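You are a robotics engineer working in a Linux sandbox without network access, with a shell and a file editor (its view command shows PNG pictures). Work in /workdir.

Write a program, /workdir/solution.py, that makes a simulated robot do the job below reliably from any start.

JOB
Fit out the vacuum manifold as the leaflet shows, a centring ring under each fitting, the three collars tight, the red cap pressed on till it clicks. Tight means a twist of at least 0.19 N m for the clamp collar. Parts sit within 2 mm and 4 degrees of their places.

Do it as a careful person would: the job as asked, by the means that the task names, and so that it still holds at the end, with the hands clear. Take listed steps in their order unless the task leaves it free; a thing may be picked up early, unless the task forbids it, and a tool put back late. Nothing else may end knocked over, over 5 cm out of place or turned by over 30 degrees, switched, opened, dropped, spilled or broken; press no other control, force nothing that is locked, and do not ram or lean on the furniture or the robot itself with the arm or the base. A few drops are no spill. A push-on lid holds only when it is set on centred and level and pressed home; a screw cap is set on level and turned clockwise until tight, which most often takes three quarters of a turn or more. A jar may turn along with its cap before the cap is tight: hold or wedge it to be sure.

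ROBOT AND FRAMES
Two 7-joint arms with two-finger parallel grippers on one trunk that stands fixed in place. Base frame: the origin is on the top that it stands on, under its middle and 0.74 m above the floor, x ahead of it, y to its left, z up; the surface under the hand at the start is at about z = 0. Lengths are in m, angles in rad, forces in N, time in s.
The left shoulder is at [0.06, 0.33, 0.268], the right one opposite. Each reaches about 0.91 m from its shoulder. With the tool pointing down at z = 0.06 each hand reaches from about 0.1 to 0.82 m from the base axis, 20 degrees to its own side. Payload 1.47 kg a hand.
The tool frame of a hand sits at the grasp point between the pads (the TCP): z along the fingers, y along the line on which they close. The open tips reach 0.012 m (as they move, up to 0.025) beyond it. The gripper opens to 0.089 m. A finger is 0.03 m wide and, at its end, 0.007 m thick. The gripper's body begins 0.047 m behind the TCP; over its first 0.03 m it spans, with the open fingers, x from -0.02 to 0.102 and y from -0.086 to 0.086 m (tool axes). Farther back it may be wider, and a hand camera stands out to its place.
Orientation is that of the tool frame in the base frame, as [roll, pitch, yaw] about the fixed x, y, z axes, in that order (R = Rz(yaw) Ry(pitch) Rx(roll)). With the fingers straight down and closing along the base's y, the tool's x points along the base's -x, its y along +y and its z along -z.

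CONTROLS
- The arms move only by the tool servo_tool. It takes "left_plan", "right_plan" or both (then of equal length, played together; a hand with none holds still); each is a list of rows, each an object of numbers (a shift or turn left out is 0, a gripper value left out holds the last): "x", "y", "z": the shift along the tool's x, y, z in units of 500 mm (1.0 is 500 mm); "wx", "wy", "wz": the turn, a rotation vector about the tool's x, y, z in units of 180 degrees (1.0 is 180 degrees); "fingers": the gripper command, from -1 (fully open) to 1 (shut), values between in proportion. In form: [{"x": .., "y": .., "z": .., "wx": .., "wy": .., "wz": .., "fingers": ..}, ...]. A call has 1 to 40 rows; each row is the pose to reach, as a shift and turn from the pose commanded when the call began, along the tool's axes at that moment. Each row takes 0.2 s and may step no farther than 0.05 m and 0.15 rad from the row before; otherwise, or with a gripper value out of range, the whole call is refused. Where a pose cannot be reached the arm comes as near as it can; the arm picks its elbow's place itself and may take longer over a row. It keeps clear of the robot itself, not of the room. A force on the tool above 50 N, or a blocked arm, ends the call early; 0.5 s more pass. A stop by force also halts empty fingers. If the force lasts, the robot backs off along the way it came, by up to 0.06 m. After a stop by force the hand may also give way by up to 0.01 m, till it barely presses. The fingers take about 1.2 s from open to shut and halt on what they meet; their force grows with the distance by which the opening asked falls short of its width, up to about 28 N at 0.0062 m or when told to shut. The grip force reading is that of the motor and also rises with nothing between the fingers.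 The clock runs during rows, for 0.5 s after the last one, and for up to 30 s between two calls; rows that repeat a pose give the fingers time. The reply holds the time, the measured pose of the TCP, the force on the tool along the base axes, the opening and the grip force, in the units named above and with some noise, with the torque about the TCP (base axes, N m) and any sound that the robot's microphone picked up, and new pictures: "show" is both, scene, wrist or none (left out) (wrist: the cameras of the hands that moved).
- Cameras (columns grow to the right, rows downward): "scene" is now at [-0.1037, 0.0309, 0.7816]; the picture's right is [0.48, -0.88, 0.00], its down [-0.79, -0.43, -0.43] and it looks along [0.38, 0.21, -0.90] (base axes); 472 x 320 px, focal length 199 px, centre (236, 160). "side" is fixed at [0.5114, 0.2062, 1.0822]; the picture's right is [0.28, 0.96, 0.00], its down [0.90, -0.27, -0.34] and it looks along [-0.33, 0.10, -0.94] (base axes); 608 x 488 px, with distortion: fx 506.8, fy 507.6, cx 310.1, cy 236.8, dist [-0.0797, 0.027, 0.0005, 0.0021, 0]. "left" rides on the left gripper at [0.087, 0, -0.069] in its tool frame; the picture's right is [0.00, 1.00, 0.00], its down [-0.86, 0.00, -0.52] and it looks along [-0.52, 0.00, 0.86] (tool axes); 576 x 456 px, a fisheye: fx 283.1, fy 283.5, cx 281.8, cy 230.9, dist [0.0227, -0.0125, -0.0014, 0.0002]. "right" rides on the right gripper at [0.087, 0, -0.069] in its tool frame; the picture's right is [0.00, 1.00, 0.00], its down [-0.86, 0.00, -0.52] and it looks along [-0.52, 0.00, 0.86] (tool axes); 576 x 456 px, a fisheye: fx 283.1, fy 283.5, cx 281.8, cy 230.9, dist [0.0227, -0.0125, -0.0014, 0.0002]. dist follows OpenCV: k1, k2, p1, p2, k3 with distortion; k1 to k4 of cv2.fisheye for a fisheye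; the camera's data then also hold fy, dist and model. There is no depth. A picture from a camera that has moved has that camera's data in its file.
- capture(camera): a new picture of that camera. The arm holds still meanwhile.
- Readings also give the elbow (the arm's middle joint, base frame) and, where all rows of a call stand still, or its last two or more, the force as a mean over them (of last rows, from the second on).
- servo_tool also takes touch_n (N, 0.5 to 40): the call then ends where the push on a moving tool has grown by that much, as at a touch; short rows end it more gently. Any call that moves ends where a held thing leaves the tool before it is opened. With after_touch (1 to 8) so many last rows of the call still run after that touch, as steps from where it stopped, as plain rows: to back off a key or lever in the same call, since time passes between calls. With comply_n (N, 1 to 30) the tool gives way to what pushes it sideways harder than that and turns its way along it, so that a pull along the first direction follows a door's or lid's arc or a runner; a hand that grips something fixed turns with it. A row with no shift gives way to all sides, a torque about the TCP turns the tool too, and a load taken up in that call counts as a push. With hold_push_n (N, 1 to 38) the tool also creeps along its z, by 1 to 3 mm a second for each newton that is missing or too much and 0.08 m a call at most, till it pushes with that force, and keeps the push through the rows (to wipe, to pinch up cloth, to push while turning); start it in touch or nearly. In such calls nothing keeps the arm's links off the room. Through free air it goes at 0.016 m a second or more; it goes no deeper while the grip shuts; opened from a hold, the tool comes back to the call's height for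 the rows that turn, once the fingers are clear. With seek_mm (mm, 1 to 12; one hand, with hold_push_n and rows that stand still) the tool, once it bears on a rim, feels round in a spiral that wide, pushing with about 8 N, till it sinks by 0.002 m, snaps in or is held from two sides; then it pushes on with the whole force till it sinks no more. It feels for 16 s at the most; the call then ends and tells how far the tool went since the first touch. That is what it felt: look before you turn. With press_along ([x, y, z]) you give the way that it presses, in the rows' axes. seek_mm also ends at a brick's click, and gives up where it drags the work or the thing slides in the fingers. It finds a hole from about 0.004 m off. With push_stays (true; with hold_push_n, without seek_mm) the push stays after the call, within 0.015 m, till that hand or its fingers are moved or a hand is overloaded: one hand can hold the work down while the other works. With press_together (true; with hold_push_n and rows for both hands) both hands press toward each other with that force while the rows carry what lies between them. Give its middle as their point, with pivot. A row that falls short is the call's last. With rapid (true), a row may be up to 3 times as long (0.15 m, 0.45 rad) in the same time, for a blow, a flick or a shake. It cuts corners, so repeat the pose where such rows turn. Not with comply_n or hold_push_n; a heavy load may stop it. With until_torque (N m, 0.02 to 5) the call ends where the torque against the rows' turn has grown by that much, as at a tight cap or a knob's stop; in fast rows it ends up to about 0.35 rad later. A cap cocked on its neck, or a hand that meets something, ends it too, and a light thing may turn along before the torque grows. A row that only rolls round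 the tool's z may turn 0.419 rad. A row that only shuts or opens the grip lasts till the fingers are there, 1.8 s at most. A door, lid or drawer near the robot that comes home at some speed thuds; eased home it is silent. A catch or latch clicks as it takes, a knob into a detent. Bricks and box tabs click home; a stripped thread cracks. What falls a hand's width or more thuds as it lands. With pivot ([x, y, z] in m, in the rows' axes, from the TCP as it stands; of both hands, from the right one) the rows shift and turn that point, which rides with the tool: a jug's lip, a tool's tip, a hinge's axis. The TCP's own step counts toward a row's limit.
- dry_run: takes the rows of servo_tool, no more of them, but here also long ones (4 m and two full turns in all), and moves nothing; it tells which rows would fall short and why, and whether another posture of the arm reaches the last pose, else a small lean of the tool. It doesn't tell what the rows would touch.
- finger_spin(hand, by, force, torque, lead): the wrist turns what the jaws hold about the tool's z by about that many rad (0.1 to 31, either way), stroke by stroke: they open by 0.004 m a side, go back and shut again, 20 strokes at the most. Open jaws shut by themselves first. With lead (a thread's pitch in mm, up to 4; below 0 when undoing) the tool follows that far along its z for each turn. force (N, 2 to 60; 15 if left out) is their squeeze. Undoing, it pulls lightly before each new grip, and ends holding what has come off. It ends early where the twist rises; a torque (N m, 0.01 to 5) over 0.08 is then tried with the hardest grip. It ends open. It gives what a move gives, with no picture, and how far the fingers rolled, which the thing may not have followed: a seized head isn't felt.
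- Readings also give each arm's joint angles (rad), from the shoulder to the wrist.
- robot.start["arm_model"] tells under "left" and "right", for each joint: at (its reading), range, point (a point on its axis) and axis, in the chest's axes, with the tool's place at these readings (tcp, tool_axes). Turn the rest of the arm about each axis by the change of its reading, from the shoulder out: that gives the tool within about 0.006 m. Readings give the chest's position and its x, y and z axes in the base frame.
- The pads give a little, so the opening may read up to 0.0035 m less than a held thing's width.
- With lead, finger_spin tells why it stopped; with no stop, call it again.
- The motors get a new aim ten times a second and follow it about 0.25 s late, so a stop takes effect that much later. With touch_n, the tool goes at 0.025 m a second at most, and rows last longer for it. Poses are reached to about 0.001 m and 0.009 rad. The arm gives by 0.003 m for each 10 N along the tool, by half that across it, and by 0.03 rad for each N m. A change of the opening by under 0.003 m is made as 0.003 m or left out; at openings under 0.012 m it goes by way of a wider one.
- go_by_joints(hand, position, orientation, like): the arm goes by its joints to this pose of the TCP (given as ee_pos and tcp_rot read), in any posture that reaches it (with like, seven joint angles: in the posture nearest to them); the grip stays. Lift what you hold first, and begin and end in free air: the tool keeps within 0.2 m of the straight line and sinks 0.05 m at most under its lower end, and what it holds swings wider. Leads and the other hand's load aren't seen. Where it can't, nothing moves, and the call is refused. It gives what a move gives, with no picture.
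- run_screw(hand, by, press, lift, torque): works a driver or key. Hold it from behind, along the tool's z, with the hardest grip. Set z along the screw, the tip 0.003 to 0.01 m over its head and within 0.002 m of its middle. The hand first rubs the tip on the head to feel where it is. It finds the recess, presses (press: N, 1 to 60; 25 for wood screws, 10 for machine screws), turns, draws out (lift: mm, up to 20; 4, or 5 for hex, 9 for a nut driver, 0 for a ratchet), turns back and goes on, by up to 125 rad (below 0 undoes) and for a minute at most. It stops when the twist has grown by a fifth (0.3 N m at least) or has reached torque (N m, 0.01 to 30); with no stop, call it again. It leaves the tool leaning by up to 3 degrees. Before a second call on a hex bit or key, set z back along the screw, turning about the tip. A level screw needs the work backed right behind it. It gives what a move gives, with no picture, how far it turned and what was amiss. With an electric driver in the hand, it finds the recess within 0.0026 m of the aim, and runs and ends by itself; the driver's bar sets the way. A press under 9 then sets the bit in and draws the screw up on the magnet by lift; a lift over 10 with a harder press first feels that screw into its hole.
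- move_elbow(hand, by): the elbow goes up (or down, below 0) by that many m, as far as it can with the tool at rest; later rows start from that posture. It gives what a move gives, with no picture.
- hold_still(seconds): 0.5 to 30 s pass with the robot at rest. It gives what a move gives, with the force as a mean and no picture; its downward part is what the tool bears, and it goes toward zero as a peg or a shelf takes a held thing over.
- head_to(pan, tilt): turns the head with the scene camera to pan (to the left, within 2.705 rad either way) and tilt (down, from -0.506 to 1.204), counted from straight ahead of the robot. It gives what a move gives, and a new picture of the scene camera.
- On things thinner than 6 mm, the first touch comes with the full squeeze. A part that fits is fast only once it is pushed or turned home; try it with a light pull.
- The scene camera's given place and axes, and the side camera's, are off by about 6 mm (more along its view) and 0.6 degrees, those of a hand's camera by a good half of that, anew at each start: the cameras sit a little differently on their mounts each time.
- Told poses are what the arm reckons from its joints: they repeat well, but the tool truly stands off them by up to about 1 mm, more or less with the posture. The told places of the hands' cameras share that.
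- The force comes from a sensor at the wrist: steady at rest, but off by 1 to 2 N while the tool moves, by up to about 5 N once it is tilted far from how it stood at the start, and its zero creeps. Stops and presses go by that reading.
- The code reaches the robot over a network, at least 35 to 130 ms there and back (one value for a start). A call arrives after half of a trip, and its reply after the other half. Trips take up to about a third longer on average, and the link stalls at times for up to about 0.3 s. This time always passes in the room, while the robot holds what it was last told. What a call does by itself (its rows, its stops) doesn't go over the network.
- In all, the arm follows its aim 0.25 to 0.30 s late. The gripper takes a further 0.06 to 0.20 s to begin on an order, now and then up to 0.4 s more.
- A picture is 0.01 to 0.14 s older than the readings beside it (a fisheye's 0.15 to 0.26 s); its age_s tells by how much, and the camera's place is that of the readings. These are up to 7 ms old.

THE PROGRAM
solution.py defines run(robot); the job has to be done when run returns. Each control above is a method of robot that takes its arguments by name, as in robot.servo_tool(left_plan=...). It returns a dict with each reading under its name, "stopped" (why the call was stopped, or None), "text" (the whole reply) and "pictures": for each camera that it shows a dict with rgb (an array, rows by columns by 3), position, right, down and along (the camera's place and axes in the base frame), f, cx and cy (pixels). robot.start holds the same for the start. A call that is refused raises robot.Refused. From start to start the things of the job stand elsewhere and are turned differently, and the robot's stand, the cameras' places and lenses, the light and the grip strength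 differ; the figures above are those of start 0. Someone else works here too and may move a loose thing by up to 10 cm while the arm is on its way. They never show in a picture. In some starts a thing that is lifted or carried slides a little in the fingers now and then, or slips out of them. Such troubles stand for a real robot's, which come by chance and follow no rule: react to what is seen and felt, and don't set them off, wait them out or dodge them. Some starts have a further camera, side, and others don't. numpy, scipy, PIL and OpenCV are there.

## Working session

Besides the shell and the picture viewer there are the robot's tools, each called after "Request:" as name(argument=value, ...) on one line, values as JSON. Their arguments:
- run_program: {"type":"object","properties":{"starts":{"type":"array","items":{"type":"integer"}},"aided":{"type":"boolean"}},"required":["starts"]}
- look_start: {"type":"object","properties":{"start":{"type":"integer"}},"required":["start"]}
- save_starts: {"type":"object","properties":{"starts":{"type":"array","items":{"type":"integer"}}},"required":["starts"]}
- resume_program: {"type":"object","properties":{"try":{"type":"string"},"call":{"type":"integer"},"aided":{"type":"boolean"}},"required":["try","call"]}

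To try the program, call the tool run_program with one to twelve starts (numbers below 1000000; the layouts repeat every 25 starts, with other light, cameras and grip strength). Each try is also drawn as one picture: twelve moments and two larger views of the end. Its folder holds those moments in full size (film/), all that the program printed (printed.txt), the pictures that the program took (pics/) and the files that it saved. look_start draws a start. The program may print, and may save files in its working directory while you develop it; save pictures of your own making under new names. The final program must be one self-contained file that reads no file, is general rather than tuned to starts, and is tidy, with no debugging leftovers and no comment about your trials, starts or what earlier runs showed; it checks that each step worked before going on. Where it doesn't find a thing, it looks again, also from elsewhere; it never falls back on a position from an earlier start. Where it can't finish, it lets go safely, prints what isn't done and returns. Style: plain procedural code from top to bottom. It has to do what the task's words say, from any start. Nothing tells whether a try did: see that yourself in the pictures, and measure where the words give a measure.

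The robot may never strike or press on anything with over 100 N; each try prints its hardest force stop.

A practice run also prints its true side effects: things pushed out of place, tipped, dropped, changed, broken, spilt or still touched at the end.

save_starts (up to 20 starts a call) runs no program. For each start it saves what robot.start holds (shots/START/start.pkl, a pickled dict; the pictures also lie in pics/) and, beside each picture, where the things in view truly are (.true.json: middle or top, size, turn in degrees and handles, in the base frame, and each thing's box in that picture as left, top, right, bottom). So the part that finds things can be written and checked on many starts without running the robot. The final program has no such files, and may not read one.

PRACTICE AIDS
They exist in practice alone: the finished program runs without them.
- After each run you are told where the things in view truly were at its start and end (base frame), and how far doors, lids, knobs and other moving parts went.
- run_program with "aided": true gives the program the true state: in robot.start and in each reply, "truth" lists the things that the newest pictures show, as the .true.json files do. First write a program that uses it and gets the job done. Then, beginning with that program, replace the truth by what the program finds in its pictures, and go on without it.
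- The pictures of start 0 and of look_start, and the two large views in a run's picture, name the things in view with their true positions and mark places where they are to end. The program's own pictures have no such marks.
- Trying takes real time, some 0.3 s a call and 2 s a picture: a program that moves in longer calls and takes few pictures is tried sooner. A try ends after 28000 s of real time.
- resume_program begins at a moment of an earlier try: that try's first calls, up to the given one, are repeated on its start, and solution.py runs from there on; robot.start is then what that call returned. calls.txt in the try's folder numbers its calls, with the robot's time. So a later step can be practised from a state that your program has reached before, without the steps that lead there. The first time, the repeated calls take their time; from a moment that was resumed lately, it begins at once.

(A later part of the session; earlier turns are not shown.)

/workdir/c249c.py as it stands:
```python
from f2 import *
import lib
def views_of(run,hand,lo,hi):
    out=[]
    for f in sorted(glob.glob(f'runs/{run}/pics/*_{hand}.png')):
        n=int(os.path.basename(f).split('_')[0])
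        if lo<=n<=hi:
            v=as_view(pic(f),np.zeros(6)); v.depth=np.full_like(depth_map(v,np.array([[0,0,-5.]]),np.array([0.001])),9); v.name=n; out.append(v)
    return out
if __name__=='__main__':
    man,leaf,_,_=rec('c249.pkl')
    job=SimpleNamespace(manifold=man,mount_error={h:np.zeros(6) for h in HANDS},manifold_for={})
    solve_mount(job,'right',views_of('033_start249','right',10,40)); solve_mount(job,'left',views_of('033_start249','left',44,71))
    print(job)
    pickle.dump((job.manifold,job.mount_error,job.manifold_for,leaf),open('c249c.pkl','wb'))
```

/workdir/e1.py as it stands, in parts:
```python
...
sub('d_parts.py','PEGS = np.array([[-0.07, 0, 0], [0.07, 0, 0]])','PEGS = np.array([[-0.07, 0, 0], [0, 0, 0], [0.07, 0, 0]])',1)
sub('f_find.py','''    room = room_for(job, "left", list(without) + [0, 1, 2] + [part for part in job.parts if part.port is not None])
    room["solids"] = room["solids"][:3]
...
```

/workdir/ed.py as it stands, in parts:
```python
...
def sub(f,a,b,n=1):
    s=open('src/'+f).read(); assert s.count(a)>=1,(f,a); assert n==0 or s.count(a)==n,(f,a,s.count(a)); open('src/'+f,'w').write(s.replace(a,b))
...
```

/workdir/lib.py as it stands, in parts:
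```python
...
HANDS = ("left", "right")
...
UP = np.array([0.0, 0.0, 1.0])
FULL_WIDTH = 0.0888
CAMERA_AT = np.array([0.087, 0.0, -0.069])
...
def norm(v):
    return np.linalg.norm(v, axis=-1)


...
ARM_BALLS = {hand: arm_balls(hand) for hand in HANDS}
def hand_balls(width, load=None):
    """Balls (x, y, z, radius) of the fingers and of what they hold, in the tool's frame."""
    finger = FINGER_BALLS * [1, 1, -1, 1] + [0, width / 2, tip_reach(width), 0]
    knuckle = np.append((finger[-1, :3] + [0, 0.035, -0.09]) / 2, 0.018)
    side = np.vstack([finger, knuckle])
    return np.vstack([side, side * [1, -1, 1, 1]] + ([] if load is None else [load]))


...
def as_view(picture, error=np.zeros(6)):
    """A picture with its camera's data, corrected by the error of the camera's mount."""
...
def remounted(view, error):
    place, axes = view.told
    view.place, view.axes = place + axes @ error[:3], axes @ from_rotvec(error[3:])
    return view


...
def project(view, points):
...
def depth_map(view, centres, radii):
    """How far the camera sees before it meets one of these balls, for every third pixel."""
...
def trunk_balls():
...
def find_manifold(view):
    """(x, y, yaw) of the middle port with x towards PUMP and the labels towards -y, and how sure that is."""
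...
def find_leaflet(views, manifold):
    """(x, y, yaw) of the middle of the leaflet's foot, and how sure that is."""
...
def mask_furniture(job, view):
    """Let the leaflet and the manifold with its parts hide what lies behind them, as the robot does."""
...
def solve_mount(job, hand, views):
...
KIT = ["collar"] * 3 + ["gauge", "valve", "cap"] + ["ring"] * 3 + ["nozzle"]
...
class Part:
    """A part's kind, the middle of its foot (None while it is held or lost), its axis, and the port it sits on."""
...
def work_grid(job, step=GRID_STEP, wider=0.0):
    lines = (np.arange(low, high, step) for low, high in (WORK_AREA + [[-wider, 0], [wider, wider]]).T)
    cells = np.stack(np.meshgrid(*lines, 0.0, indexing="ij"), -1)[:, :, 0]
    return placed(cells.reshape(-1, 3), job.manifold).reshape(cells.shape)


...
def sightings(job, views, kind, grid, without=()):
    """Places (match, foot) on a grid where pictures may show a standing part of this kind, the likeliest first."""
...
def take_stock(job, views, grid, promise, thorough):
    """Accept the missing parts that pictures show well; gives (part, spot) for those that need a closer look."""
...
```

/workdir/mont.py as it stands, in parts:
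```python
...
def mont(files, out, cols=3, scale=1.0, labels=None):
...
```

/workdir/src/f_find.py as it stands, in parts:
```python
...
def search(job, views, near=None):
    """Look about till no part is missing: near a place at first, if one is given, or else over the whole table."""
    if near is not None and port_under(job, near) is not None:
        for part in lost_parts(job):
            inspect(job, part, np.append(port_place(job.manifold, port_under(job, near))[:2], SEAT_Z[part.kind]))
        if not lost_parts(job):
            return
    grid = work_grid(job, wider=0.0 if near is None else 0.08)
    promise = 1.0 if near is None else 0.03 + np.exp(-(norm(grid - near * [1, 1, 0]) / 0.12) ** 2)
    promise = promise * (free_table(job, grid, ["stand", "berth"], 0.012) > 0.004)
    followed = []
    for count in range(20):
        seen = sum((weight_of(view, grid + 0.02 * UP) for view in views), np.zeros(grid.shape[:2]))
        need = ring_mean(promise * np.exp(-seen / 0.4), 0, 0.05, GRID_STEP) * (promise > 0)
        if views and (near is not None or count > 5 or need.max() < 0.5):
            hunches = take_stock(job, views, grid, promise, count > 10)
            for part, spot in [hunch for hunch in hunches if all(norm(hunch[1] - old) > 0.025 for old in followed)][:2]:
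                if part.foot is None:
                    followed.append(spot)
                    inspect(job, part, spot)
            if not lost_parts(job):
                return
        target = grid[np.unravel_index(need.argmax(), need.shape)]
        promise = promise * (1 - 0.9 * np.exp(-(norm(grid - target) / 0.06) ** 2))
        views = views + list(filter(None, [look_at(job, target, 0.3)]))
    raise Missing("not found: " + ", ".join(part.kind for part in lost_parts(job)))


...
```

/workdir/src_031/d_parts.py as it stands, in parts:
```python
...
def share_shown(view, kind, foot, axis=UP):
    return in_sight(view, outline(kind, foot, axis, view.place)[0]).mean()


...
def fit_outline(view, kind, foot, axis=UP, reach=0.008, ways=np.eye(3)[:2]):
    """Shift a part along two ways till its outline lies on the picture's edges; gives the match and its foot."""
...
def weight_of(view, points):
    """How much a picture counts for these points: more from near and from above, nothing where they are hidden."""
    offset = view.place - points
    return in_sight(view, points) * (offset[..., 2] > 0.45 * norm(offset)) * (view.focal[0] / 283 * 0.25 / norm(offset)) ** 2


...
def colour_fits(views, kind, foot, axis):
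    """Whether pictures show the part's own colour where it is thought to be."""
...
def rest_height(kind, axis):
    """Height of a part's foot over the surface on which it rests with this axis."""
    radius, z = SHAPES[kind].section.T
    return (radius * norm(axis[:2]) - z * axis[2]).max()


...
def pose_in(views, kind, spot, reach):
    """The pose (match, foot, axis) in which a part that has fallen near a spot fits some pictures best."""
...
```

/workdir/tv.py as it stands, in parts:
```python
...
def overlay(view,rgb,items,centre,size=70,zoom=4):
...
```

View /workdir/m244b.png

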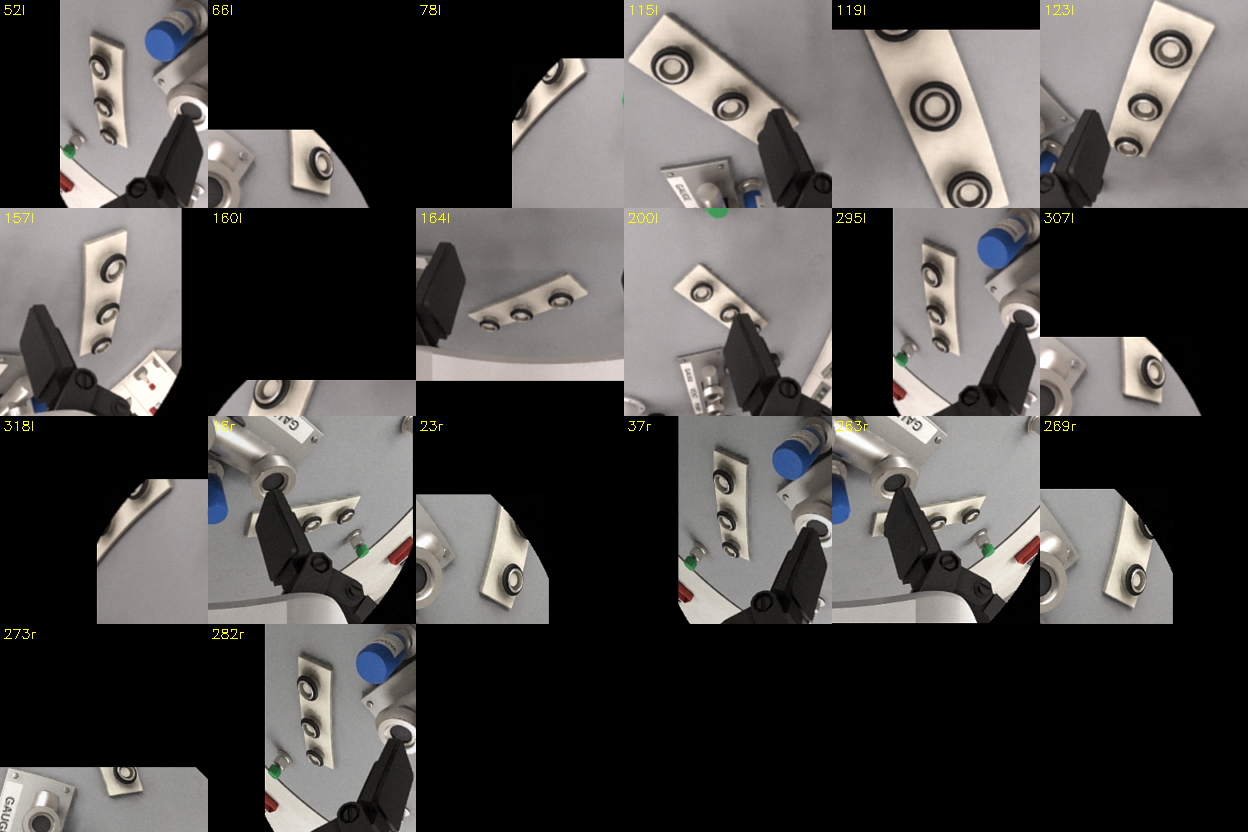

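```bash
cd /workdir && sed -n '/^def clue_map/,/^def best_pose/p' src/*.py | head -150; sed -n '/^def best_pose/,/^def shows_mouth/p' src/d_parts.py | head -80; cat > c244b.py <<'E'
from c249c import *
lib.note=lambda *a:None
R='033_start244'
sv=as_view(pic(f'runs/{R}/pics/006_scene.png'),np.zeros(6)); sv.depth=np.full_like(depth_map(sv,np.array([[0,0,-5.]]),np.array([0.001])),9)
s,man=find_manifold(sv); _,leaf=find_leaflet([sv],man)
job=SimpleNamespace(manifold=man,leaflet=leaf,mount_error={h:np.zeros(6) for h in HANDS},manifold_for={},parts=[Part(k) for k in KIT],stand=None,berth=0.015)
solve_mount(job,'right',views_of(R,'right',10,40)); solve_mount(job,'left',views_of(R,'left',44,70))
CAMAX=np.array([[0,1,0],[-0.857,0,-0.515],[-0.515,0,0.857]]).T
V={}
for h in HANDS:
    for v in views_of(R,h,10,325):
        p,a=v.told; T=a@CAMAX.T; o=p-T@CAMERA_AT
        B=np.vstack([hand_balls(FULL_WIDTH),ARM_BALLS[h][ARM_BALLS[h][:,0]==7][:,1:]])
        B=B[norm(B[:,:3]-CAMERA_AT)>B[:,3]+0.015]
        remounted(v,job.mount_error[h]); tb=trunk_balls()
        v.depth=depth_map(v,np.vstack([o+B[:,:3]@T.T,tb[:,:3]]),np.append(B[:,3],tb[:,3])); V[v.name]=mask_furniture(job,v)
grid=work_grid(job)
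for last in (70,78,87,100,110,200):
    vs=[V[n] for n in sorted(V) if n<=last]
    print(last,[(round(m,2),(1000*f).round().tolist(),round(float(max(weight_of(v,f+0.02*UP) for v in vs)),2)) for m,f in sightings(job,vs,'ring',grid)])
for spot in ([0.471,0.326,0],[0.483,0.395,0]):
    vs=[V[115],V[119]]
    m,f,a=pose_in(vs,'ring',np.array(spot),0.04); print(m,f,a,colour_fits(vs,'ring',f,a),rest_height('ring',a), share_shown(V[123],'ring',f,a), fit_outline(V[123],'ring',f,a,reach=0.004)[0])
E
python3 c244b.py
```

```text
def clue_map(views, kind, points, step):
    """How much each place of a level grid looks like such a part, over several pictures."""
    mix, _, annuli = CLUES[kind]
    total, weights = np.zeros(points.shape[:2]), np.full(points.shape[:2], 0.03)
    for view in views:
        weight = weight_of(view, points)
        if weight.any():
            layer = sample(norm(view.edges) if mix is None else view.colour @ np.float32(mix), project(view, points))
            free = (weight > 0).astype(np.float32)
            shares = [ring_mean(free, inner, outer, step) for inner, outer, _ in annuli]
            clue = sum(factor * ring_mean(layer * free, inner, outer, step) / (share + 1e-3)
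                       for (inner, outer, factor), share in zip(annuli, shares))
            weight = weight * (shares[0] > 0.5) * (np.min(shares, 0) > 0.3)
            total, weights = total + weight * clue, weights + weight
    return total / weights


def colour_fits(views, kind, foot, axis):
    """Whether pictures show the part's own colour where it is thought to be."""
    mix, height, annuli = CLUES[kind]
    if mix is None:
        return True
    core = foot + (np.mean(annuli[0][:2]) * CIRCLE + height * UP) @ axes_along(axis).T
    inside, outside = (np.mean([np.median(sample(view.colour, project(view, points)) @ mix) for view in views])
                       for points in (core, core.mean(0) + 0.04 * CIRCLE))
    return inside - outside > LEAST_COLOUR[kind]


def confirm(views, kind, foot, axis=UP, reach=0.008):
    """Fit a part in the three pictures that show it best; gives the mean match and its foot."""
    body = foot + np.linspace(0, SHAPES[kind].height, 3)[:, None] * axis
    weights = np.array([weight_of(view, body).mean() for view in views])
    best = [k for k in np.argsort(-weights)[:3] if weights[k] > max(0.1, weights.max() / 3)]
    if not best:
        return 0.0, foot
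    scores, feet = zip(*(fit_outline(views[k], kind, foot, axis, reach) for k in best))
    return np.average(scores, weights=weights[best]), np.average(feet, 0, weights[best] * (np.array(scores) + 1e-3) ** 2)


def rest_height(kind, axis):
    """Height of a part's foot over the surface on which it rests with this axis."""
    radius, z = SHAPES[kind].section.T
    return (radius * norm(axis[:2]) - z * axis[2]).max()


def likely_axes(kind):
    size = max(SHAPES[kind].radius, SHAPES[kind].height / 2)
    axes = []
    for tilt in TILTS[kind]:
        count = 1 + int(2 * np.pi * abs(np.sin(tilt)) * size / 0.006)
        axes += list(rot_z(np.arange(count) * 2 * np.pi / count) @ [np.sin(tilt), 0, np.cos(tilt)])
    return axes


def evidence(view, kind, middle, axis, shifts, soft=False):
    """For each shift of a part, the length of edges in a picture that it explains, less those that are missing."""
    points, tangents = outline(kind, middle - axis * SHAPES[kind].height / 2, axis, view.place)
    seen = np.flatnonzero(in_sight(view, points))[::2 if soft else 1]
    if len(seen) < 10:
        return np.zeros(len(shifts))
    match, length = edge_match(view, points[seen], tangents[seen], shifts, soft)
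    return (match - (0.12 if soft else 0.2)) * length


def polish(views, kind, middle, axis):
    """Move and tip a part till it fits several pictures best; gives the evidence, its middle and its axis."""
    cube = np.array(list(itertools.product((0, -1, 1), repeat=3)))
    size = max(SHAPES[kind].radius, SHAPES[kind].height / 2)
    for step in (0.003, 0.002, 0.002, 0.001, 0.001, 0.001, 0.0005, 0.0005):
        axes = unit(axis + np.array([[0, 0], [1, 0], [-1, 0], [0, 1], [0, -1]]) @ axes_along(axis).T[:2] * step / size)
        scores = np.array([sum(evidence(view, kind, middle, tipped, step * cube, step > 0.001) for view in views)
                           for tipped in axes])
        best = np.unravel_index(scores.argmax(), scores.shape)
        axis, middle = axes[best[0]], middle + step * cube[best[1]]
    return scores.max(), middle, axis


def shows_mouth(view, foot, axis):
    """Whether the cap's dark mouth is seen at the end that is taken for its top."""
    top, circle = foot + SHAPES["cap"].height * axis, CIRCLE @ axes_along(axis).T
    rim, hole = (np.median(sample(view.colour, project(view, top + radius * circle))[:, 0]) for radius in (0.009, 0.003))
    return unit(view.place - top) @ axis > 0.25 and rim - hole > 0.3


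def turned_over(kind, foot, axis):
    return foot + SHAPES[kind].height * axis, -axis


def best_pose(views, kind, starts):
def best_pose(views, kind, starts):
    """The best pose (match, foot, axis) that polishing some (middle, axis) leads to."""
    half = SHAPES[kind].height / 2
    _, middle, axis = max((polish(views, kind, *start) for start in starts), key=lambda found: found[0])
    match = np.mean([fit_outline(view, kind, middle - half * axis, axis, reach=0.001)[0] for view in views])
    wrong_way = kind == "cap" and any(shows_mouth(view, middle - half * axis, axis) for view in views)
    if wrong_way or kind == "ring" and axis[2] < 0:
        axis = -axis
    if abs(axis[2]) > 0.99:
        axis = np.sign(axis[2]) * UP
    return match, middle - half * axis, axis


def pose_in(views, kind, spot, reach):
    """The pose (match, foot, axis) in which a part that has fallen near a spot fits some pictures best."""
    half, trials = SHAPES[kind].height / 2, []
    for axis in likely_axes(kind):
        middle = spot + (rest_height(kind, axis) + half * axis[2]) * UP
        total, normal, moment = 0.0, 0.02 * np.outer(UP, UP), 0.02 * middle[2] * UP
        for view in views:
            shifts = level_grid((0, 0), reach, 2 * norm(middle - view.place) / view.focal[0]).reshape(-1, 3)
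            scores = evidence(view, kind, middle, axis, shifts, soft=True)
            seen_at = middle + shifts[scores.argmax()]
            across = np.eye(3) - np.outer(unit(seen_at - view.place), unit(seen_at - view.place))
            total, normal, moment = total + scores.max(), normal + across, moment + across @ seen_at
        trials.append((total, np.linalg.solve(normal, moment), axis))
    starts = [trial[1:] for trial in sorted(trials, key=lambda trial: -trial[0])[:2 * len(views)]]
    starts += [(middle, -axis) for middle, axis in starts[:2] if kind in ("cap", "collar")]
    return best_pose(views, kind, starts)
70 [(np.float64(0.51), [471.0, 323.0, 16.0], 0.51), (np.float64(0.5), [458.0, 256.0, 16.0], 0.68), (np.float64(0.49), [482.0, 393.0, 16.0], 0.35)]
78 [(np.float64(0.51), [471.0, 323.0, 16.0], 0.51), (np.float64(0.5), [458.0, 256.0, 16.0], 0.68), (np.float64(0.49), [482.0, 393.0, 16.0], 0.35)]
87 [(np.float64(0.51), [471.0, 323.0, 16.0], 0.51), (np.float64(0.5), [458.0, 256.0, 16.0], 0.68), (np.float64(0.49), [482.0, 393.0, 16.0], 0.35)]
100 [(np.float64(0.51), [471.0, 323.0, 16.0], 0.51), (np.float64(0.5), [458.0, 256.0, 16.0], 0.68), (np.float64(0.49), [482.0, 393.0, 16.0], 0.35)]
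110 [(np.float64(0.51), [471.0, 323.0, 16.0], 0.51), (np.float64(0.5), [458.0, 256.0, 16.0], 0.68), (np.float64(0.49), [482.0, 393.0, 16.0], 0.35)]
200 [(np.float64(0.75), [484.0, 395.0, 16.0], 2.34), (np.float64(0.68), [472.0, 327.0, 16.0], 2.96), (np.float64(0.48), [459.0, 256.0, 16.0], 0.84)]
0.6923563672600194 [0.4721 0.3267 0.016 ] [0. 0. 1.] True 0.0 1.0 0.5446483033128164
0.762365224993713 [0.4837 0.3955 0.0158] [0. 0. 1.] True 0.0 1.0 0.7301195401712052
```

```bash
cd /workdir && cat > c244c.py <<'E'
exec(open('c244b.py').read().split("grid=work_grid")[0])
grid=work_grid(job)
for n in sorted(V):
    if 70<n<256:
        v=V[n];p,a=v.told;T=a@CAMAX.T;o=[]
        for sl in (0.2,0.3,0.45,0.7):
            d=T@[-np.sin(sl),0,np.cos(sl)];o.append((1000*(p+d*(0.01-p[2])/d[2]))[:2].round().astype(int).tolist())
        print(n,round(p[2],3),o)
vs=[V[n] for n in sorted(V) if n<=110]
h=take_stock(job,vs,grid,np.ones(grid.shape[:2]),False)
print([(p.kind,None if p.foot is None else (1000*p.foot).round().tolist()) for p in job.parts]);print([(p.kind,s) for p,s in h])
E
python3 c244c.py; head -c 700 runs/034_start244/log.txt
```

```text
74 0.287 [[420, 812], [446, 797], [487, 773], [574, 722]]
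78 0.23 [[698, 494], [718, 483], [751, 464], [820, 424]]
87 0.287 [[143, -468], [143, -438], [143, -390], [143, -291]]
100 0.287 [[-318, -14], [-333, 12], [-357, 53], [-408, 140]]
110 0.23 [[58, -141], [38, -129], [5, -110], [-64, -71]]
115 0.182 [[539, 419], [523, 410], [497, 395], [443, 364]]
119 0.181 [[473, 355], [482, 370], [497, 396], [528, 450]]
123 0.19 [[486, 444], [491, 425], [499, 395], [516, 332]]
126 0.23 [[702, 326], [722, 314], [755, 295], [824, 255]]
145 0.286 [[-247, -137], [-232, -163], [-208, -205], [-158, -291]]
153 0.288 [[623, 664], [608, 638], [584, 596], [534, 510]]
157 0.183 [[365, 543], [356, 527], [341, 501], [310, 447]]
160 0.181 [[353, 458], [349, 475], [341, 504], [325, 564]]
164 0.199 [[309, 542], [323, 527], [346, 504], [394, 456]]
169 0.287 [[-159, 111], [-159, 140], [-159, 189], [-159, 288]]
176 0.286 [[309, -285], [283, -299], [242, -324], [155, -374]]
183 0.288 [[199, 562], [185, 537], [161, 495], [111, 409]]
189 0.182 [[349, -104], [358, -120], [373, -145], [404, -199]]
192 0.196 [[371, -144], [352, -139], [321, -131], [255, -114]]
196 0.287 [[608, 28], [578, 28], [530, 29], [429, 29]]
200 0.288 [[563, 534], [537, 519], [495, 495], [409, 445]]
206 0.23 [[10, -551], [10, -527], [10, -489], [11, -410]]
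212 0.287 [[436, -132], [421, -106], [397, -64], [347, 22]]
222 0.287 [[-398, -39], [-372, -24], [-330, 0], [-244, 50]]
230 0.311 [[712, 335], [745, 335], [797, 335], [905, 335]]
238 0.23 [[293, -279], [273, -291], [239, -310], [170, -350]]
245 0.288 [[432, 733], [431, 704], [431, 655], [431, 555]]
251 0.23 [[-195, -99], [-175, -88], [-142, -69], [-73, -29]]
[('collar', [38.0, 207.0, 0.0]), ('collar', [93.0, -24.0, 0.0]), ('collar', [393.0, 114.0, 0.0]), ('gauge', [341.0, 181.0, 0.0]), ('valve', [601.0, 465.0, 0.0]), ('cap', [29.0, 78.0, 0.0]), ('ring', [471.0, 323.0, 16.0]), ('ring', [458.0, 256.0, 16.0]), ('ring', None), ('nozzle', None)]
[('ring', array([0.4823, 0.3932, 0.    ])), ('nozzle', array([0.3408, 0.5087, 0.    ])), ('nozzle', array([0.4962, 0.3987, 0.    ]))]
v1 v18 v19 v20 v21 v22 v23 v24 v25 inspect 0.76/2 [483.8 395.4  15.7] [ 0.  0. 10.]; v26 witness 0.71; 0.74 15.7; v27 v28 inspect 0.38/2 [340.1 510.5  -0.1] [ 0.  0. 10.]; v29 witness 0.32; 0.36 -0.1; 
ring0 r c1.1 l0.00>0.00 ; v30 hover 0.76 [0.7 1.2 0. ]; v31 near 0.60/0.60; v32 grip 0.57  [-0.]; seat 0.77/1.0 [-0.8  0.6]; touch [-0.   0.4  0.3]; v33 set 0.75 [0. 1.]; 
ring1 l c1.4 l0.00>0.00 ; v34 hover 0.78 [0.9 2.7 0. ]; v35 near 0.66/0.66; v36 grip 0.62  [-0.]; seat 0.79/1.0 [-0.1 -0.3]; touch [ 0.1 -0.2  0.3]; v37 set 0.78 [0.2 0.2]; 
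ring2 l c1.1 l0.00>0.00 ; v38 hover 0.78 [ 0.  -0.1  0. ]; v39 near 0.67/0.67; v40 grip 0.61  [0.2]; seat 0.78/1.0 [-0.3 -0.2]; touch [ 0.3  0.1 -0.3]; 
```

```bash
cd /workdir && python3 - <<'E'
from ed import *
sub('f_find.py','    followed = []\n','    followed = {kind: [] for kind in KIT}\n')
sub('f_find.py','''            hunches = take_stock(job, views, grid, promise, count > 10)
            for part, spot in [hunch for hunch in hunches if all(norm(hunch[1] - old) > 0.025 for old in followed)][:2]:
                if part.foot is None:
                    followed.append(spot)
''','''            hunches = [(part, spot) for part, spot in take_stock(job, views, grid, promise, count > 10)
                       if all(norm(spot - old) > 0.025 for old in followed[part.kind])]
            for part, spot in hunches[:2]:
                if part.foot is None:
                    followed[part.kind].append(spot)
''')
E
python3 final.py && python3 unused.py && cp solution.py final_036.py && diff final_031.py final_036.py
```

```text
1917 lines; longest 126
unused top run
attrs never read {None}
1917 lines; over 130: 0 max 126
['            print(f"Setback: {trouble}.")', '            print(f"Setback: {trouble}.")', '        print(f"Giving up: {trouble}.")', '            print(f"Setback: {trouble}.")', '    print(f"Not done: {left}." if left else "The manifold is fitted out.")']
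862,863c862,865
<     solids = [np.vstack([block(job.leaflet, [-0.225, -0.012, -1], [0.225, 0.21, 0.275]),
<                          np.append(face, face[:2] @ job.leaflet[:2] + 0.012)]),
---
>     berth = -0.005 if "berth" in without else job.berth
>     half = LEAFLET[1, 0] + berth
>     solids = [np.vstack([block(job.leaflet, [-half, -0.8 * berth, -1], [half, 0.21, 0.275]),
>                          np.append(face, face[:2] @ job.leaflet[:2] + 0.8 * berth)]),
1063c1065
<     views, free = [mask_parts(job, view) for view in views], free_table(job, grid, ["stand"], 0.012) > 0.004
---
>     views, free = [mask_parts(job, view) for view in views], free_table(job, grid, ["stand", "berth"], 0.012) > 0.004
1125c1127
<     possible = foot[2] > rest_height(kind, axis) - 0.008 and free_table(job, middle, ["stand"], middle[2]) > 0
---
>     possible = foot[2] > rest_height(kind, axis) - 0.008 and free_table(job, middle, ["stand", "berth"], middle[2]) > 0
1176,1177c1178,1179
<     promise = promise * (free_table(job, grid, ["stand"], 0.012) > 0.004)
<     followed = []
---
>     promise = promise * (free_table(job, grid, ["stand", "berth"], 0.012) > 0.004)
>     followed = {kind: [] for kind in KIT}
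1182,1183c1184,1186
<             hunches = take_stock(job, views, grid, promise, count > 10)
<             for part, spot in [hunch for hunch in hunches if all(norm(hunch[1] - old) > 0.025 for old in followed)][:2]:
---
>             hunches = [(part, spot) for part, spot in take_stock(job, views, grid, promise, count > 10)
>                        if all(norm(spot - old) > 0.025 for old in followed[part.kind])]
>             for part, spot in hunches[:2]:
1185c1188
<                     followed.append(spot)
---
>                     followed[part.kind].append(spot)
1268a1272,1273
> # From roomy to tight: clearance kept, spare opening of the fingers, leeway for a load, and berth given to the leaflet.
> SQUEEZES = ((0.004, 0.016, 0.0, 0.015), (0.001, 0.009, 0.013, 0.015), (0.001, 0.009, 0.013, 0.003))
1446c1451
<     for job.margin, job.slack, job.graze in ((0.004, 0.016, 0.0), (0.001, 0.009, 0.013)):
---
>     for job.margin, job.slack, job.graze, job.berth in SQUEEZES:
1895c1900
<         opened_to=dict.fromkeys(HANDS, FULL_WIDTH), last_seen=None, let_slip=False, margin=0.004, slack=0.016, graze=0.0,
---
>         opened_to=dict.fromkeys(HANDS, FULL_WIDTH), last_seen=None, let_slip=False,
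1897a1903
>     job.margin, job.slack, job.graze, job.berth = SQUEEZES[0]
```

Request:
run_program(starts=[300,301,302,303,304,305,306,307,308,309,319,324])

```text
start 300: the program ran to its end; ended at 1063 s after 587 calls; force stops 0; side effects: none; picture: runs/036_start300/film.png
truly, at the start (base frame, m): centring ring middle [0.218, 0.585, 0.021], turned -89.0 degrees; gauge head middle [0.414, 0.55, 0.035], turned -71.0 degrees; centring ring middle [0.22, 0.515, 0.021], turned -89.0 degrees; vent valve middle [0.159, 0.204, 0.028], turned 100.0 degrees; centring ring middle [0.222, 0.445, 0.021], turned -89.0 degrees; hose nozzle middle [0.079, 0.422, 0.027], turned 116.0 degrees; clamp collar middle [0.146, 0.084, 0.011], turned 93.0 degrees; clamp collar middle [0.128, -0.144, 0.011], turned -121.0 degrees; clamp collar middle [0.343, 0.324, 0.011], turned 102.0 degrees; dust cap middle [0.34, 0.216, 0.012], turned -76.0 degrees; leaflet middle [0.56, 0.282, 0.133], turned -89.0 degrees; ring stand middle [0.22, 0.515, 0.011], turned -89.0 degrees
truly, at the end (base frame, m): centring ring middle [0.253, 0.109, 0.076], turned 97.0 degrees; gauge head middle [0.253, 0.29, 0.113], turned -161.0 degrees; centring ring middle [0.253, 0.2, 0.076], turned -134.0 degrees; vent valve middle [0.254, 0.2, 0.106], turned 101.0 degrees; centring ring middle [0.253, 0.29, 0.076], turned 35.0 degrees; hose nozzle middle [0.253, 0.109, 0.105], turned -4.0 degrees; clamp collar middle [0.253, 0.2, 0.078], turned -36.0 degrees; clamp collar middle [0.253, 0.11, 0.078], turned -111.0 degrees; clamp collar middle [0.253, 0.29, 0.078], turned 148.0 degrees; dust cap middle [0.253, 0.109, 0.126], turned -46.0 degrees
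Setback: the ring slipped out of the fingers.
The manifold is fitted out.

start 301: the program ran to its end; ended at 1468 s after 730 calls; force stops 0; side effects: none; picture: runs/036_start301/film.png
truly, at the start (base frame, m): centring ring middle [0.105, -0.06, 0.021], turned -11.0 degrees; gauge head middle [0.038, -0.112, 0.035], turned 68.0 degrees; centring ring middle [0.174, -0.073, 0.021], turned -11.0 degrees; vent valve middle [0.38, -0.178, 0.028], turned -41.0 degrees; centring ring middle [0.243, -0.086, 0.021], turned -11.0 degrees; hose nozzle middle [0.091, 0.072, 0.027], turned 55.0 degrees; clamp collar middle [0.533, -0.366, 0.011], turned -134.0 degrees; clamp collar middle [0.414, -0.319, 0.011], turned 156.0 degrees; clamp collar middle [0.289, -0.428, 0.011], turned -149.0 degrees; dust cap middle [0.456, -0.545, 0.012], turned 48.0 degrees; leaflet middle [0.527, -0.029, 0.133], turned -57.0 degrees; ring stand middle [0.174, -0.073, 0.011], turned -11.0 degrees
truly, at the end (base frame, m): centring ring middle [0.11, -0.266, 0.005], turned -95.0 degrees; gauge head middle [0.038, -0.112, 0.035], turned 68.0 degrees; centring ring middle [0.186, -0.181, 0.076], turned 2.0 degrees; vent valve middle [0.38, -0.178, 0.028], turned -41.0 degrees; centring ring middle [0.25, -0.245, 0.076], turned -27.0 degrees; hose nozzle middle [0.091, 0.072, 0.027], turned 55.0 degrees; clamp collar middle [0.533, -0.366, 0.011], turned -134.0 degrees; clamp collar middle [0.414, -0.319, 0.011], turned 156.0 degrees; clamp collar middle [0.289, -0.428, 0.011], turned -149.0 degrees; dust cap middle [0.456, -0.545, 0.012], turned 48.0 degrees
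Setback: the left arm stopped (left hand): the held thing left the tool; the commanded pose is now the measured one.
Giving up: too many tries with the ring.
Not done: ring on PUMP, gauge on GAUGE, valve on VENT, nozzle on PUMP, collar on GAUGE, collar on VENT, collar on PUMP, cap on PUMP.

start 302: the program ran to its end; ended at 978 s after 548 calls; force stops 0; side effects: none; picture: runs/036_start302/film.png
truly, at the start (base frame, m): centring ring middle [0.429, 0.476, 0.021], turned -115.0 degrees; gauge head middle [0.357, 0.172, 0.035], turned -98.0 degrees; centring ring middle [0.4, 0.413, 0.021], turned -115.0 degrees; vent valve middle [0.166, 0.251, 0.028], turned -79.0 degrees; centring ring middle [0.371, 0.349, 0.021], turned -115.0 degrees; hose nozzle middle [0.558, 0.581, 0.027], turned 102.0 degrees; clamp collar middle [0.134, -0.02, 0.011], turned -71.0 degrees; clamp collar middle [0.228, 0.055, 0.011], turned 128.0 degrees; clamp collar middle [0.401, 0.104, 0.011], turned 137.0 degrees; dust cap middle [0.135, 0.201, 0.012], turned -21.0 degrees; leaflet middle [0.611, -0.011, 0.133], turned -134.0 degrees; ring stand middle [0.4, 0.413, 0.011], turned -115.0 degrees
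truly, at the end (base frame, m): centring ring middle [0.186, 0.11, 0.076], turned -177.0 degrees; gauge head middle [0.314, 0.239, 0.113], turned -81.0 degrees; centring ring middle [0.25, 0.175, 0.076], turned 144.0 degrees; vent valve middle [0.249, 0.175, 0.106], turned -34.0 degrees; centring ring middle [0.313, 0.239, 0.076], turned -142.0 degrees; hose nozzle middle [0.185, 0.11, 0.105], turned 11.0 degrees; clamp collar middle [0.186, 0.111, 0.078], turned 29.0 degrees; clamp collar middle [0.25, 0.175, 0.078], turned -72.0 degrees; clamp collar middle [0.313, 0.238, 0.078], turned 178.0 degrees; dust cap middle [0.185, 0.11, 0.126], turned 9.0 degrees
The manifold is fitted out.

start 303: the program ran to its end; ended at 1201 s after 650 calls; force stops 0; side effects: none; picture: runs/036_start303/film.png
truly, at the start (base frame, m): centring ring middle [0.215, 0.61, 0.021], turned -76.0 degrees; gauge head middle [0.359, 0.495, 0.035], turned 62.0 degrees; centring ring middle [0.232, 0.542, 0.021], turned -76.0 degrees; vent valve middle [0.08, 0.598, 0.028], turned -137.0 degrees; centring ring middle [0.249, 0.474, 0.021], turned -76.0 degrees; hose nozzle middle [0.402, 0.579, 0.027], turned -66.0 degrees; clamp collar middle [0.205, 0.006, 0.011], turned 138.0 degrees; clamp collar middle [0.346, 0.157, 0.011], turned 14.0 degrees; clamp collar middle [0.258, -0.239, 0.011], turned 104.0 degrees; dust cap middle [0.097, 0.001, 0.012], turned -141.0 degrees; leaflet middle [0.557, 0.115, 0.133], turned -103.0 degrees; ring stand middle [0.232, 0.542, 0.011], turned -76.0 degrees
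truly, at the end (base frame, m): centring ring middle [0.253, 0.11, 0.076], turned 154.0 degrees; gauge head middle [0.253, 0.29, 0.113], turned -13.0 degrees; centring ring middle [0.253, 0.2, 0.076], turned 111.0 degrees; vent valve middle [0.253, 0.199, 0.106], turned 72.0 degrees; centring ring middle [0.253, 0.29, 0.076], turned 136.0 degrees; hose nozzle middle [0.253, 0.11, 0.105], turned 174.0 degrees; clamp collar middle [0.253, 0.2, 0.078], turned 117.0 degrees; clamp collar middle [0.253, 0.29, 0.078], turned 55.0 degrees; clamp collar middle [0.253, 0.11, 0.078], turned 87.0 degrees; dust cap middle [0.253, 0.11, 0.126], turned 3.0 degrees
Setback: the left arm stopped (left hand): the held thing left the tool; the commanded pose is now the measured one.
Setback: the cap slipped out of the fingers.
The manifold is fitted out.

start 304: the program ran to its end; ended at 1014 s after 583 calls; force stops 0; side effects: none; picture: runs/036_start304/film.png
truly, at the start (base frame, m): centring ring middle [0.445, 0.507, 0.021], turned -133.0 degrees; gauge head middle [0.401, 0.1, 0.035], turned 36.0 degrees; centring ring middle [0.396, 0.456, 0.021], turned -133.0 degrees; vent valve middle [0.478, 0.423, 0.028], turned -78.0 degrees; centring ring middle [0.348, 0.406, 0.021], turned -133.0 degrees; hose nozzle middle [0.596, 0.341, 0.027], turned 49.0 degrees; clamp collar middle [0.194, 0.272, 0.011], turned 51.0 degrees; clamp collar middle [0.215, 0.034, 0.011], turned 64.0 degrees; clamp collar middle [0.127, 0.184, 0.011], turned 115.0 degrees; dust cap middle [0.099, 0.017, 0.012], turned -133.0 degrees; ring stand middle [0.396, 0.456, 0.011], turned -133.0 degrees; leaflet middle [0.543, -0.045, 0.133], turned -147.0 degrees
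truly, at the end (base frame, m): centring ring middle [0.186, 0.111, 0.076], turned 134.0 degrees; gauge head middle [0.314, 0.238, 0.113], turned 51.0 degrees; centring ring middle [0.25, 0.175, 0.076], turned 153.0 degrees; vent valve middle [0.25, 0.174, 0.106], turned -123.0 degrees; centring ring middle [0.314, 0.238, 0.076], turned -161.0 degrees; hose nozzle middle [0.186, 0.111, 0.105], turned -12.0 degrees; clamp collar middle [0.313, 0.238, 0.078], turned 64.0 degrees; clamp collar middle [0.186, 0.111, 0.078], turned -157.0 degrees; clamp collar middle [0.25, 0.175, 0.078], turned -41.0 degrees; dust cap middle [0.186, 0.111, 0.126], turned -88.0 degrees
The manifold is fitted out.

start 305: the simulator could not run this start; take another

start 306: the program ran to its end; ended at 981 s after 556 calls; force stops 0; side effects: none; picture: runs/036_start306/film.png
truly, at the start (base frame, m): centring ring middle [0.445, 0.575, 0.021], turned -118.0 degrees; gauge head middle [0.518, 0.29, 0.035], turned 7.0 degrees; centring ring middle [0.412, 0.513, 0.021], turned -118.0 degrees; vent valve middle [0.475, 0.193, 0.028], turned -8.0 degrees; centring ring middle [0.379, 0.452, 0.021], turned -118.0 degrees; hose nozzle middle [0.576, 0.599, 0.027], turned -9.0 degrees; clamp collar middle [0.163, -0.055, 0.011], turned 77.0 degrees; clamp collar middle [0.073, 0.099, 0.011], turned 77.0 degrees; clamp collar middle [0.238, 0.029, 0.011], turned 85.0 degrees; dust cap middle [0.105, 0.011, 0.012], turned 128.0 degrees; leaflet middle [0.473, -0.066, 0.133], turned -136.0 degrees; ring stand middle [0.412, 0.513, 0.011], turned -118.0 degrees
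truly, at the end (base frame, m): centring ring middle [0.186, 0.181, 0.076], turned 138.0 degrees; gauge head middle [0.314, 0.309, 0.113], turned -9.0 degrees; centring ring middle [0.25, 0.246, 0.076], turned 146.0 degrees; vent valve middle [0.25, 0.246, 0.106], turned 7.0 degrees; centring ring middle [0.314, 0.309, 0.076], turned -162.0 degrees; hose nozzle middle [0.186, 0.181, 0.105], turned -69.0 degrees; clamp collar middle [0.186, 0.182, 0.078], turned 169.0 degrees; clamp collar middle [0.25, 0.245, 0.078], turned 146.0 degrees; clamp collar middle [0.313, 0.309, 0.078], turned 85.0 degrees; dust cap middle [0.186, 0.181, 0.126], turned -172.0 degrees
Setback: the collar slipped out of the fingers.
The manifold is fitted out.

start 307: the program ran to its end; ended at 974 s after 563 calls; force stops 0; side effects: none; picture: runs/036_start307/film.png
truly, at the start (base frame, m): centring ring middle [0.129, -0.045, 0.021], turned -40.0 degrees; gauge head middle [0.102, -0.125, 0.035], turned 48.0 degrees; centring ring middle [0.183, -0.09, 0.021], turned -40.0 degrees; vent valve middle [-0.12, -0.068, 0.028], turned 74.0 degrees; centring ring middle [0.237, -0.134, 0.021], turned -40.0 degrees; hose nozzle middle [0.212, 0.022, 0.027], turned -107.0 degrees; clamp collar middle [0.242, -0.473, 0.011], turned -109.0 degrees; clamp collar middle [0.448, -0.294, 0.011], turned -62.0 degrees; clamp collar middle [0.513, -0.374, 0.011], turned -95.0 degrees; dust cap middle [0.449, -0.495, 0.012], turned -148.0 degrees; leaflet middle [0.56, -0.025, 0.133], turned -50.0 degrees; ring stand middle [0.183, -0.089, 0.011], turned -40.0 degrees
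truly, at the end (base frame, m): centring ring middle [0.313, -0.309, 0.076], turned -43.0 degrees; gauge head middle [0.187, -0.181, 0.113], turned 47.0 degrees; centring ring middle [0.25, -0.245, 0.076], turned -40.0 degrees; vent valve middle [0.25, -0.245, 0.106], turned -106.0 degrees; centring ring middle [0.187, -0.181, 0.076], turned -23.0 degrees; hose nozzle middle [0.313, -0.308, 0.105], turned -146.0 degrees; clamp collar middle [0.25, -0.245, 0.078], turned -49.0 degrees; clamp collar middle [0.186, -0.182, 0.078], turned -50.0 degrees; clamp collar middle [0.313, -0.309, 0.078], turned -70.0 degrees; dust cap middle [0.313, -0.308, 0.126], turned -133.0 degrees
The manifold is fitted out.

start 308: the program ran to its end; ended at 1014 s after 563 calls; force stops 0; side effects: none; picture: runs/036_start308/film.png
truly, at the start (base frame, m): centring ring middle [0.49, 0.436, 0.021], turned -140.0 degrees; gauge head middle [0.529, 0.56, 0.035], turned -156.0 degrees; centring ring middle [0.436, 0.391, 0.021], turned -140.0 degrees; vent valve middle [0.232, 0.348, 0.028], turned -115.0 degrees; centring ring middle [0.382, 0.346, 0.021], turned -140.0 degrees; hose nozzle middle [0.478, 0.198, 0.027], turned -158.0 degrees; clamp collar middle [0.289, -0.146, 0.011], turned 128.0 degrees; clamp collar middle [0.215, -0.097, 0.011], turned 42.0 degrees; clamp collar middle [0.371, 0.15, 0.011], turned 24.0 degrees; dust cap middle [0.262, 0.04, 0.012], turned 64.0 degrees; ring stand middle [0.436, 0.391, 0.011], turned -140.0 degrees; leaflet middle [0.614, -0.029, 0.133], turned -134.0 degrees
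truly, at the end (base frame, m): centring ring middle [0.186, 0.111, 0.076], turned 178.0 degrees; gauge head middle [0.314, 0.238, 0.113], turned 160.0 degrees; centring ring middle [0.25, 0.175, 0.076], turned 179.0 degrees; vent valve middle [0.25, 0.176, 0.106], turned -114.0 degrees; centring ring middle [0.314, 0.238, 0.076], turned -159.0 degrees; hose nozzle middle [0.186, 0.111, 0.105], turned -161.0 degrees; clamp collar middle [0.186, 0.111, 0.078], turned -177.0 degrees; clamp collar middle [0.25, 0.175, 0.078], turned 108.0 degrees; clamp collar middle [0.313, 0.238, 0.078], turned 95.0 degrees; dust cap middle [0.186, 0.111, 0.126], turned 64.0 degrees
Setback: the ring slipped out of the fingers.
The manifold is fitted out.

start 309: the program ran to its end; ended at 1457 s after 777 calls; force stops 0; side effects: none; picture: runs/036_start309/film.png
truly, at the start (base frame, m): centring ring middle [0.474, 0.539, 0.021], turned -161.0 degrees; gauge head middle [0.233, 0.363, 0.035], turned -129.0 degrees; centring ring middle [0.408, 0.516, 0.021], turned -161.0 degrees; vent valve middle [0.466, 0.673, 0.028], turned -109.0 degrees; centring ring middle [0.342, 0.493, 0.021], turned -161.0 degrees; hose nozzle middle [0.544, 0.592, 0.027], turned 168.0 degrees; clamp collar middle [0.326, 0.056, 0.011], turned 35.0 degrees; clamp collar middle [-0.098, 0.101, 0.011], turned -47.0 degrees; clamp collar middle [0.107, 0.226, 0.011], turned -122.0 degrees; dust cap middle [0.19, 0.025, 0.012], turned 53.0 degrees; leaflet middle [0.48, -0.027, 0.133], turned -133.0 degrees; ring stand middle [0.408, 0.516, 0.011], turned -161.0 degrees
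truly, at the end (base frame, m): centring ring middle [0.186, 0.182, 0.076], turned 33.0 degrees; gauge head middle [0.313, 0.31, 0.113], turned -159.0 degrees; centring ring middle [0.25, 0.245, 0.076], turned 139.0 degrees; vent valve middle [0.25, 0.245, 0.106], turned -168.0 degrees; centring ring middle [0.313, 0.309, 0.076], turned 172.0 degrees; hose nozzle middle [0.186, 0.182, 0.105], turned 53.0 degrees; clamp collar middle [0.25, 0.245, 0.078], turned 30.0 degrees; clamp collar middle [0.186, 0.182, 0.078], turned 54.0 degrees; clamp collar middle [0.313, 0.309, 0.078], turned -5.0 degrees; dust cap middle [0.186, 0.182, 0.126], turned 52.0 degrees
Setback: not found: nozzle.
The manifold is fitted out.

start 319: the program ran to its end; ended at 989 s after 546 calls; force stops 0; side effects: none; picture: runs/036_start319/film.png
truly, at the start (base frame, m): centring ring middle [0.483, 0.395, 0.021], turned -100.0 degrees; gauge head middle [0.341, 0.181, 0.035], turned 27.0 degrees; centring ring middle [0.471, 0.326, 0.021], turned -100.0 degrees; vent valve middle [0.601, 0.466, 0.028], turned -79.0 degrees; centring ring middle [0.459, 0.257, 0.021], turned -100.0 degrees; hose nozzle middle [0.34, 0.51, 0.027], turned -61.0 degrees; clamp collar middle [0.094, -0.024, 0.011], turned -131.0 degrees; clamp collar middle [0.038, 0.206, 0.011], turned 133.0 degrees; clamp collar middle [0.393, 0.115, 0.011], turned -75.0 degrees; dust cap middle [0.029, 0.077, 0.012], turned 66.0 degrees; leaflet middle [0.509, -0.139, 0.133], turned -139.0 degrees; ring stand middle [0.471, 0.326, 0.011], turned -100.0 degrees
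truly, at the end (base frame, m): centring ring middle [0.185, 0.111, 0.076], turned -169.0 degrees; gauge head middle [0.313, 0.237, 0.113], turned 27.0 degrees; centring ring middle [0.25, 0.175, 0.076], turned -162.0 degrees; vent valve middle [0.25, 0.174, 0.106], turned -124.0 degrees; centring ring middle [0.313, 0.238, 0.076], turned -128.0 degrees; hose nozzle middle [0.185, 0.111, 0.105], turned -151.0 degrees; clamp collar middle [0.186, 0.111, 0.078], turned -167.0 degrees; clamp collar middle [0.25, 0.175, 0.078], turned -72.0 degrees; clamp collar middle [0.313, 0.238, 0.078], turned -50.0 degrees; dust cap middle [0.185, 0.111, 0.126], turned 69.0 degrees
Setback: the cap is not between the fingers.
The manifold is fitted out.

start 324: the program ran to its end; ended at 947 s after 544 calls; force stops 0; side effects: none; picture: runs/036_start324/film.png
truly, at the start (base frame, m): centring ring middle [0.375, 0.547, 0.021], turned -113.0 degrees; gauge head middle [0.376, 0.21, 0.035], turned 37.0 degrees; centring ring middle [0.348, 0.483, 0.021], turned -113.0 degrees; vent valve middle [0.478, 0.324, 0.028], turned 9.0 degrees; centring ring middle [0.321, 0.418, 0.021], turned -113.0 degrees; hose nozzle middle [0.59, 0.358, 0.027], turned -87.0 degrees; clamp collar middle [0.275, 0.017, 0.011], turned -97.0 degrees; clamp collar middle [0.185, 0.285, 0.011], turned -14.0 degrees; clamp collar middle [0.332, 0.138, 0.011], turned -146.0 degrees; dust cap middle [0.128, -0.043, 0.012], turned 174.0 degrees; leaflet middle [0.53, 0.017, 0.133], turned -129.0 degrees; ring stand middle [0.348, 0.483, 0.011], turned -113.0 degrees
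truly, at the end (base frame, m): centring ring middle [0.186, 0.111, 0.076], turned 161.0 degrees; gauge head middle [0.313, 0.238, 0.113], turned 37.0 degrees; centring ring middle [0.25, 0.174, 0.076], turned 171.0 degrees; vent valve middle [0.25, 0.174, 0.106], turned -20.0 degrees; centring ring middle [0.313, 0.238, 0.076], turned -142.0 degrees; hose nozzle middle [0.186, 0.11, 0.105], turned -147.0 degrees; clamp collar middle [0.186, 0.111, 0.078], turned -70.0 degrees; clamp collar middle [0.25, 0.175, 0.078], turned -4.0 degrees; clamp collar middle [0.313, 0.238, 0.078], turned -90.0 degrees; dust cap middle [0.186, 0.11, 0.126], turned 69.0 degrees
Setback: the fingers met something on their way to the collar.
The manifold is fitted out.
```

```bash
cd /workdir && cat > c301.py <<'E'
from c249c import *
R='036_start301'
P=np.array([0.11,-0.266,0.005])
names=sorted((f[:-4] for f in os.listdir(f'runs/{R}/pics') if f.endswith('.png') and ('left' in f or 'right' in f)),key=lambda n:int(n.split('_')[0]))
print(names)
ims=[];labs=[]
for n in names:
    if not 150<int(n.split('_')[0])<520: continue
    p=pic(f'runs/{R}/pics/{n}.png');v=as_view(p,np.zeros(6));c=project(v,P);d=norm(v.place-P)
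    if d<0.4 and 20<c[0]<556 and 20<c[1]<436:
        ims.append(overlay(v,p['rgb'],[],P,size=100,zoom=1.05));labs.append(n+' %.2f'%d)
mont(ims[:30],'m301.png',6,1.0,labs)
E
python3 c301.py; sed -n 160,260p runs/036_start301/calls.txt | awk '{printf "%s:%s:%s ",$1,$2,substr($4,1,4)}'
```

```text
['000_left', '000_right', '012_left', '017_left', '021_left', '024_left', '028_left', '031_left', '035_left', '038_left', '045_right', '048_right', '052_right', '055_right', '059_right', '062_right', '066_right', '069_right', '077_left', '086_right', '091_right', '098_left', '104_right', '113_right', '123_right', '127_right', '130_right', '136_right', '143_right', '148_right', '154_right', '163_left', '169_left', '175_left', '184_left', '189_left', '194_left', '201_left', '210_left', '214_left', '219_left', '230_right', '237_left', '244_right', '249_left', '273_right', '279_left', '284_right', '290_left', '313_right', '319_left', '325_right', '331_left', '350_right', '355_left', '361_right', '367_left', '390_right', '397_left', '402_right', '407_left', '430_right', '436_left', '441_right', '446_left', '466_right', '472_left', '477_right', '481_left', '501_right', '507_left', '512_right', '517_left', '539_right', '544_left', '549_right', '554_left', '574_right', '579_left', '584_right', '590_left', '608_right', '614_left', '619_right', '624_left', '647_right', '653_left', '658_right', '663_left', '684_right', '689_left', '694_right', '699_left', '721_right', '726_left', '731_right', '736_left', '759_right', '764_left', '769_right', '774_left']
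160:275.0:serv 161:276.5:serv 162:277.6:hold 163:277.7:capt 164:279.9:serv 165:281.0:serv 166:283.1:serv 167:284.8:go_b 168:285.9:hold 169:286.0:capt 170:287.3:serv 171:291.4:serv 172:292.2:serv 173:295.2:serv 174:296.5:serv 175:298.8:serv 176:299.9:hold 177:300.1:capt 178:303.0:go_b 179:303.8:serv 180:305.0:hold 181:305.1:capt 182:306.9:serv 183:310.7:serv 184:312.4:serv 185:313.5:hold 186:313.7:capt 187:315.2:serv 188:316.4:serv 189:318.4:serv 190:320.9:go_b 191:322.5:go_b 192:325.0:go_b 193:326.2:go_b 194:329.8:go_b 195:330.9:hold 196:331.1:capt 197:336.2:go_b 198:338.9:go_b 199:340.3:go_b 200:343.2:serv 201:344.3:hold 202:344.4:capt 203:346.6:go_b 204:347.9:go_b 205:350.5:go_b 206:353.7:go_b 207:354.8:hold 208:355.0:capt 209:359.8:go_b 210:362.0:go_b 211:364.3:go_b 212:365.4:hold 213:365.5:capt 214:376.8:serv 215:380.0:go_b 216:381.8:go_b 217:383.9:go_b 218:385.5:go_b 219:386.9:go_b 220:389.0:go_b 221:391.0:go_b 222:393.9:serv 223:394.9:serv 224:397.8:serv 225:400.4:serv 226:401.3:serv 227:403.3:go_b 228:405.1:go_b 229:406.8:go_b 230:408.5:go_b 231:410.6:serv 232:411.7:hold 233:411.9:capt 234:418.0:go_b 235:420.3:go_b 236:421.9:go_b 237:423.1:hold 238:423.2:capt 239:425.8:go_b 240:428.5:go_b 241:431.7:go_b 242:432.9:hold 243:433.0:capt 244:437.7:go_b 245:441.1:go_b 246:442.3:go_b 247:443.4:hold 248:443.5:capt 249:455.2:serv 250:458.3:go_b 251:460.1:go_b 252:461.6:go_b 253:462.9:go_b 254:464.5:go_b 255:466.2:go_b 256:467.8:go_b 257:470.5:serv 258:471.6:serv 259:474.5:serv 260:476.9:serv 
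```

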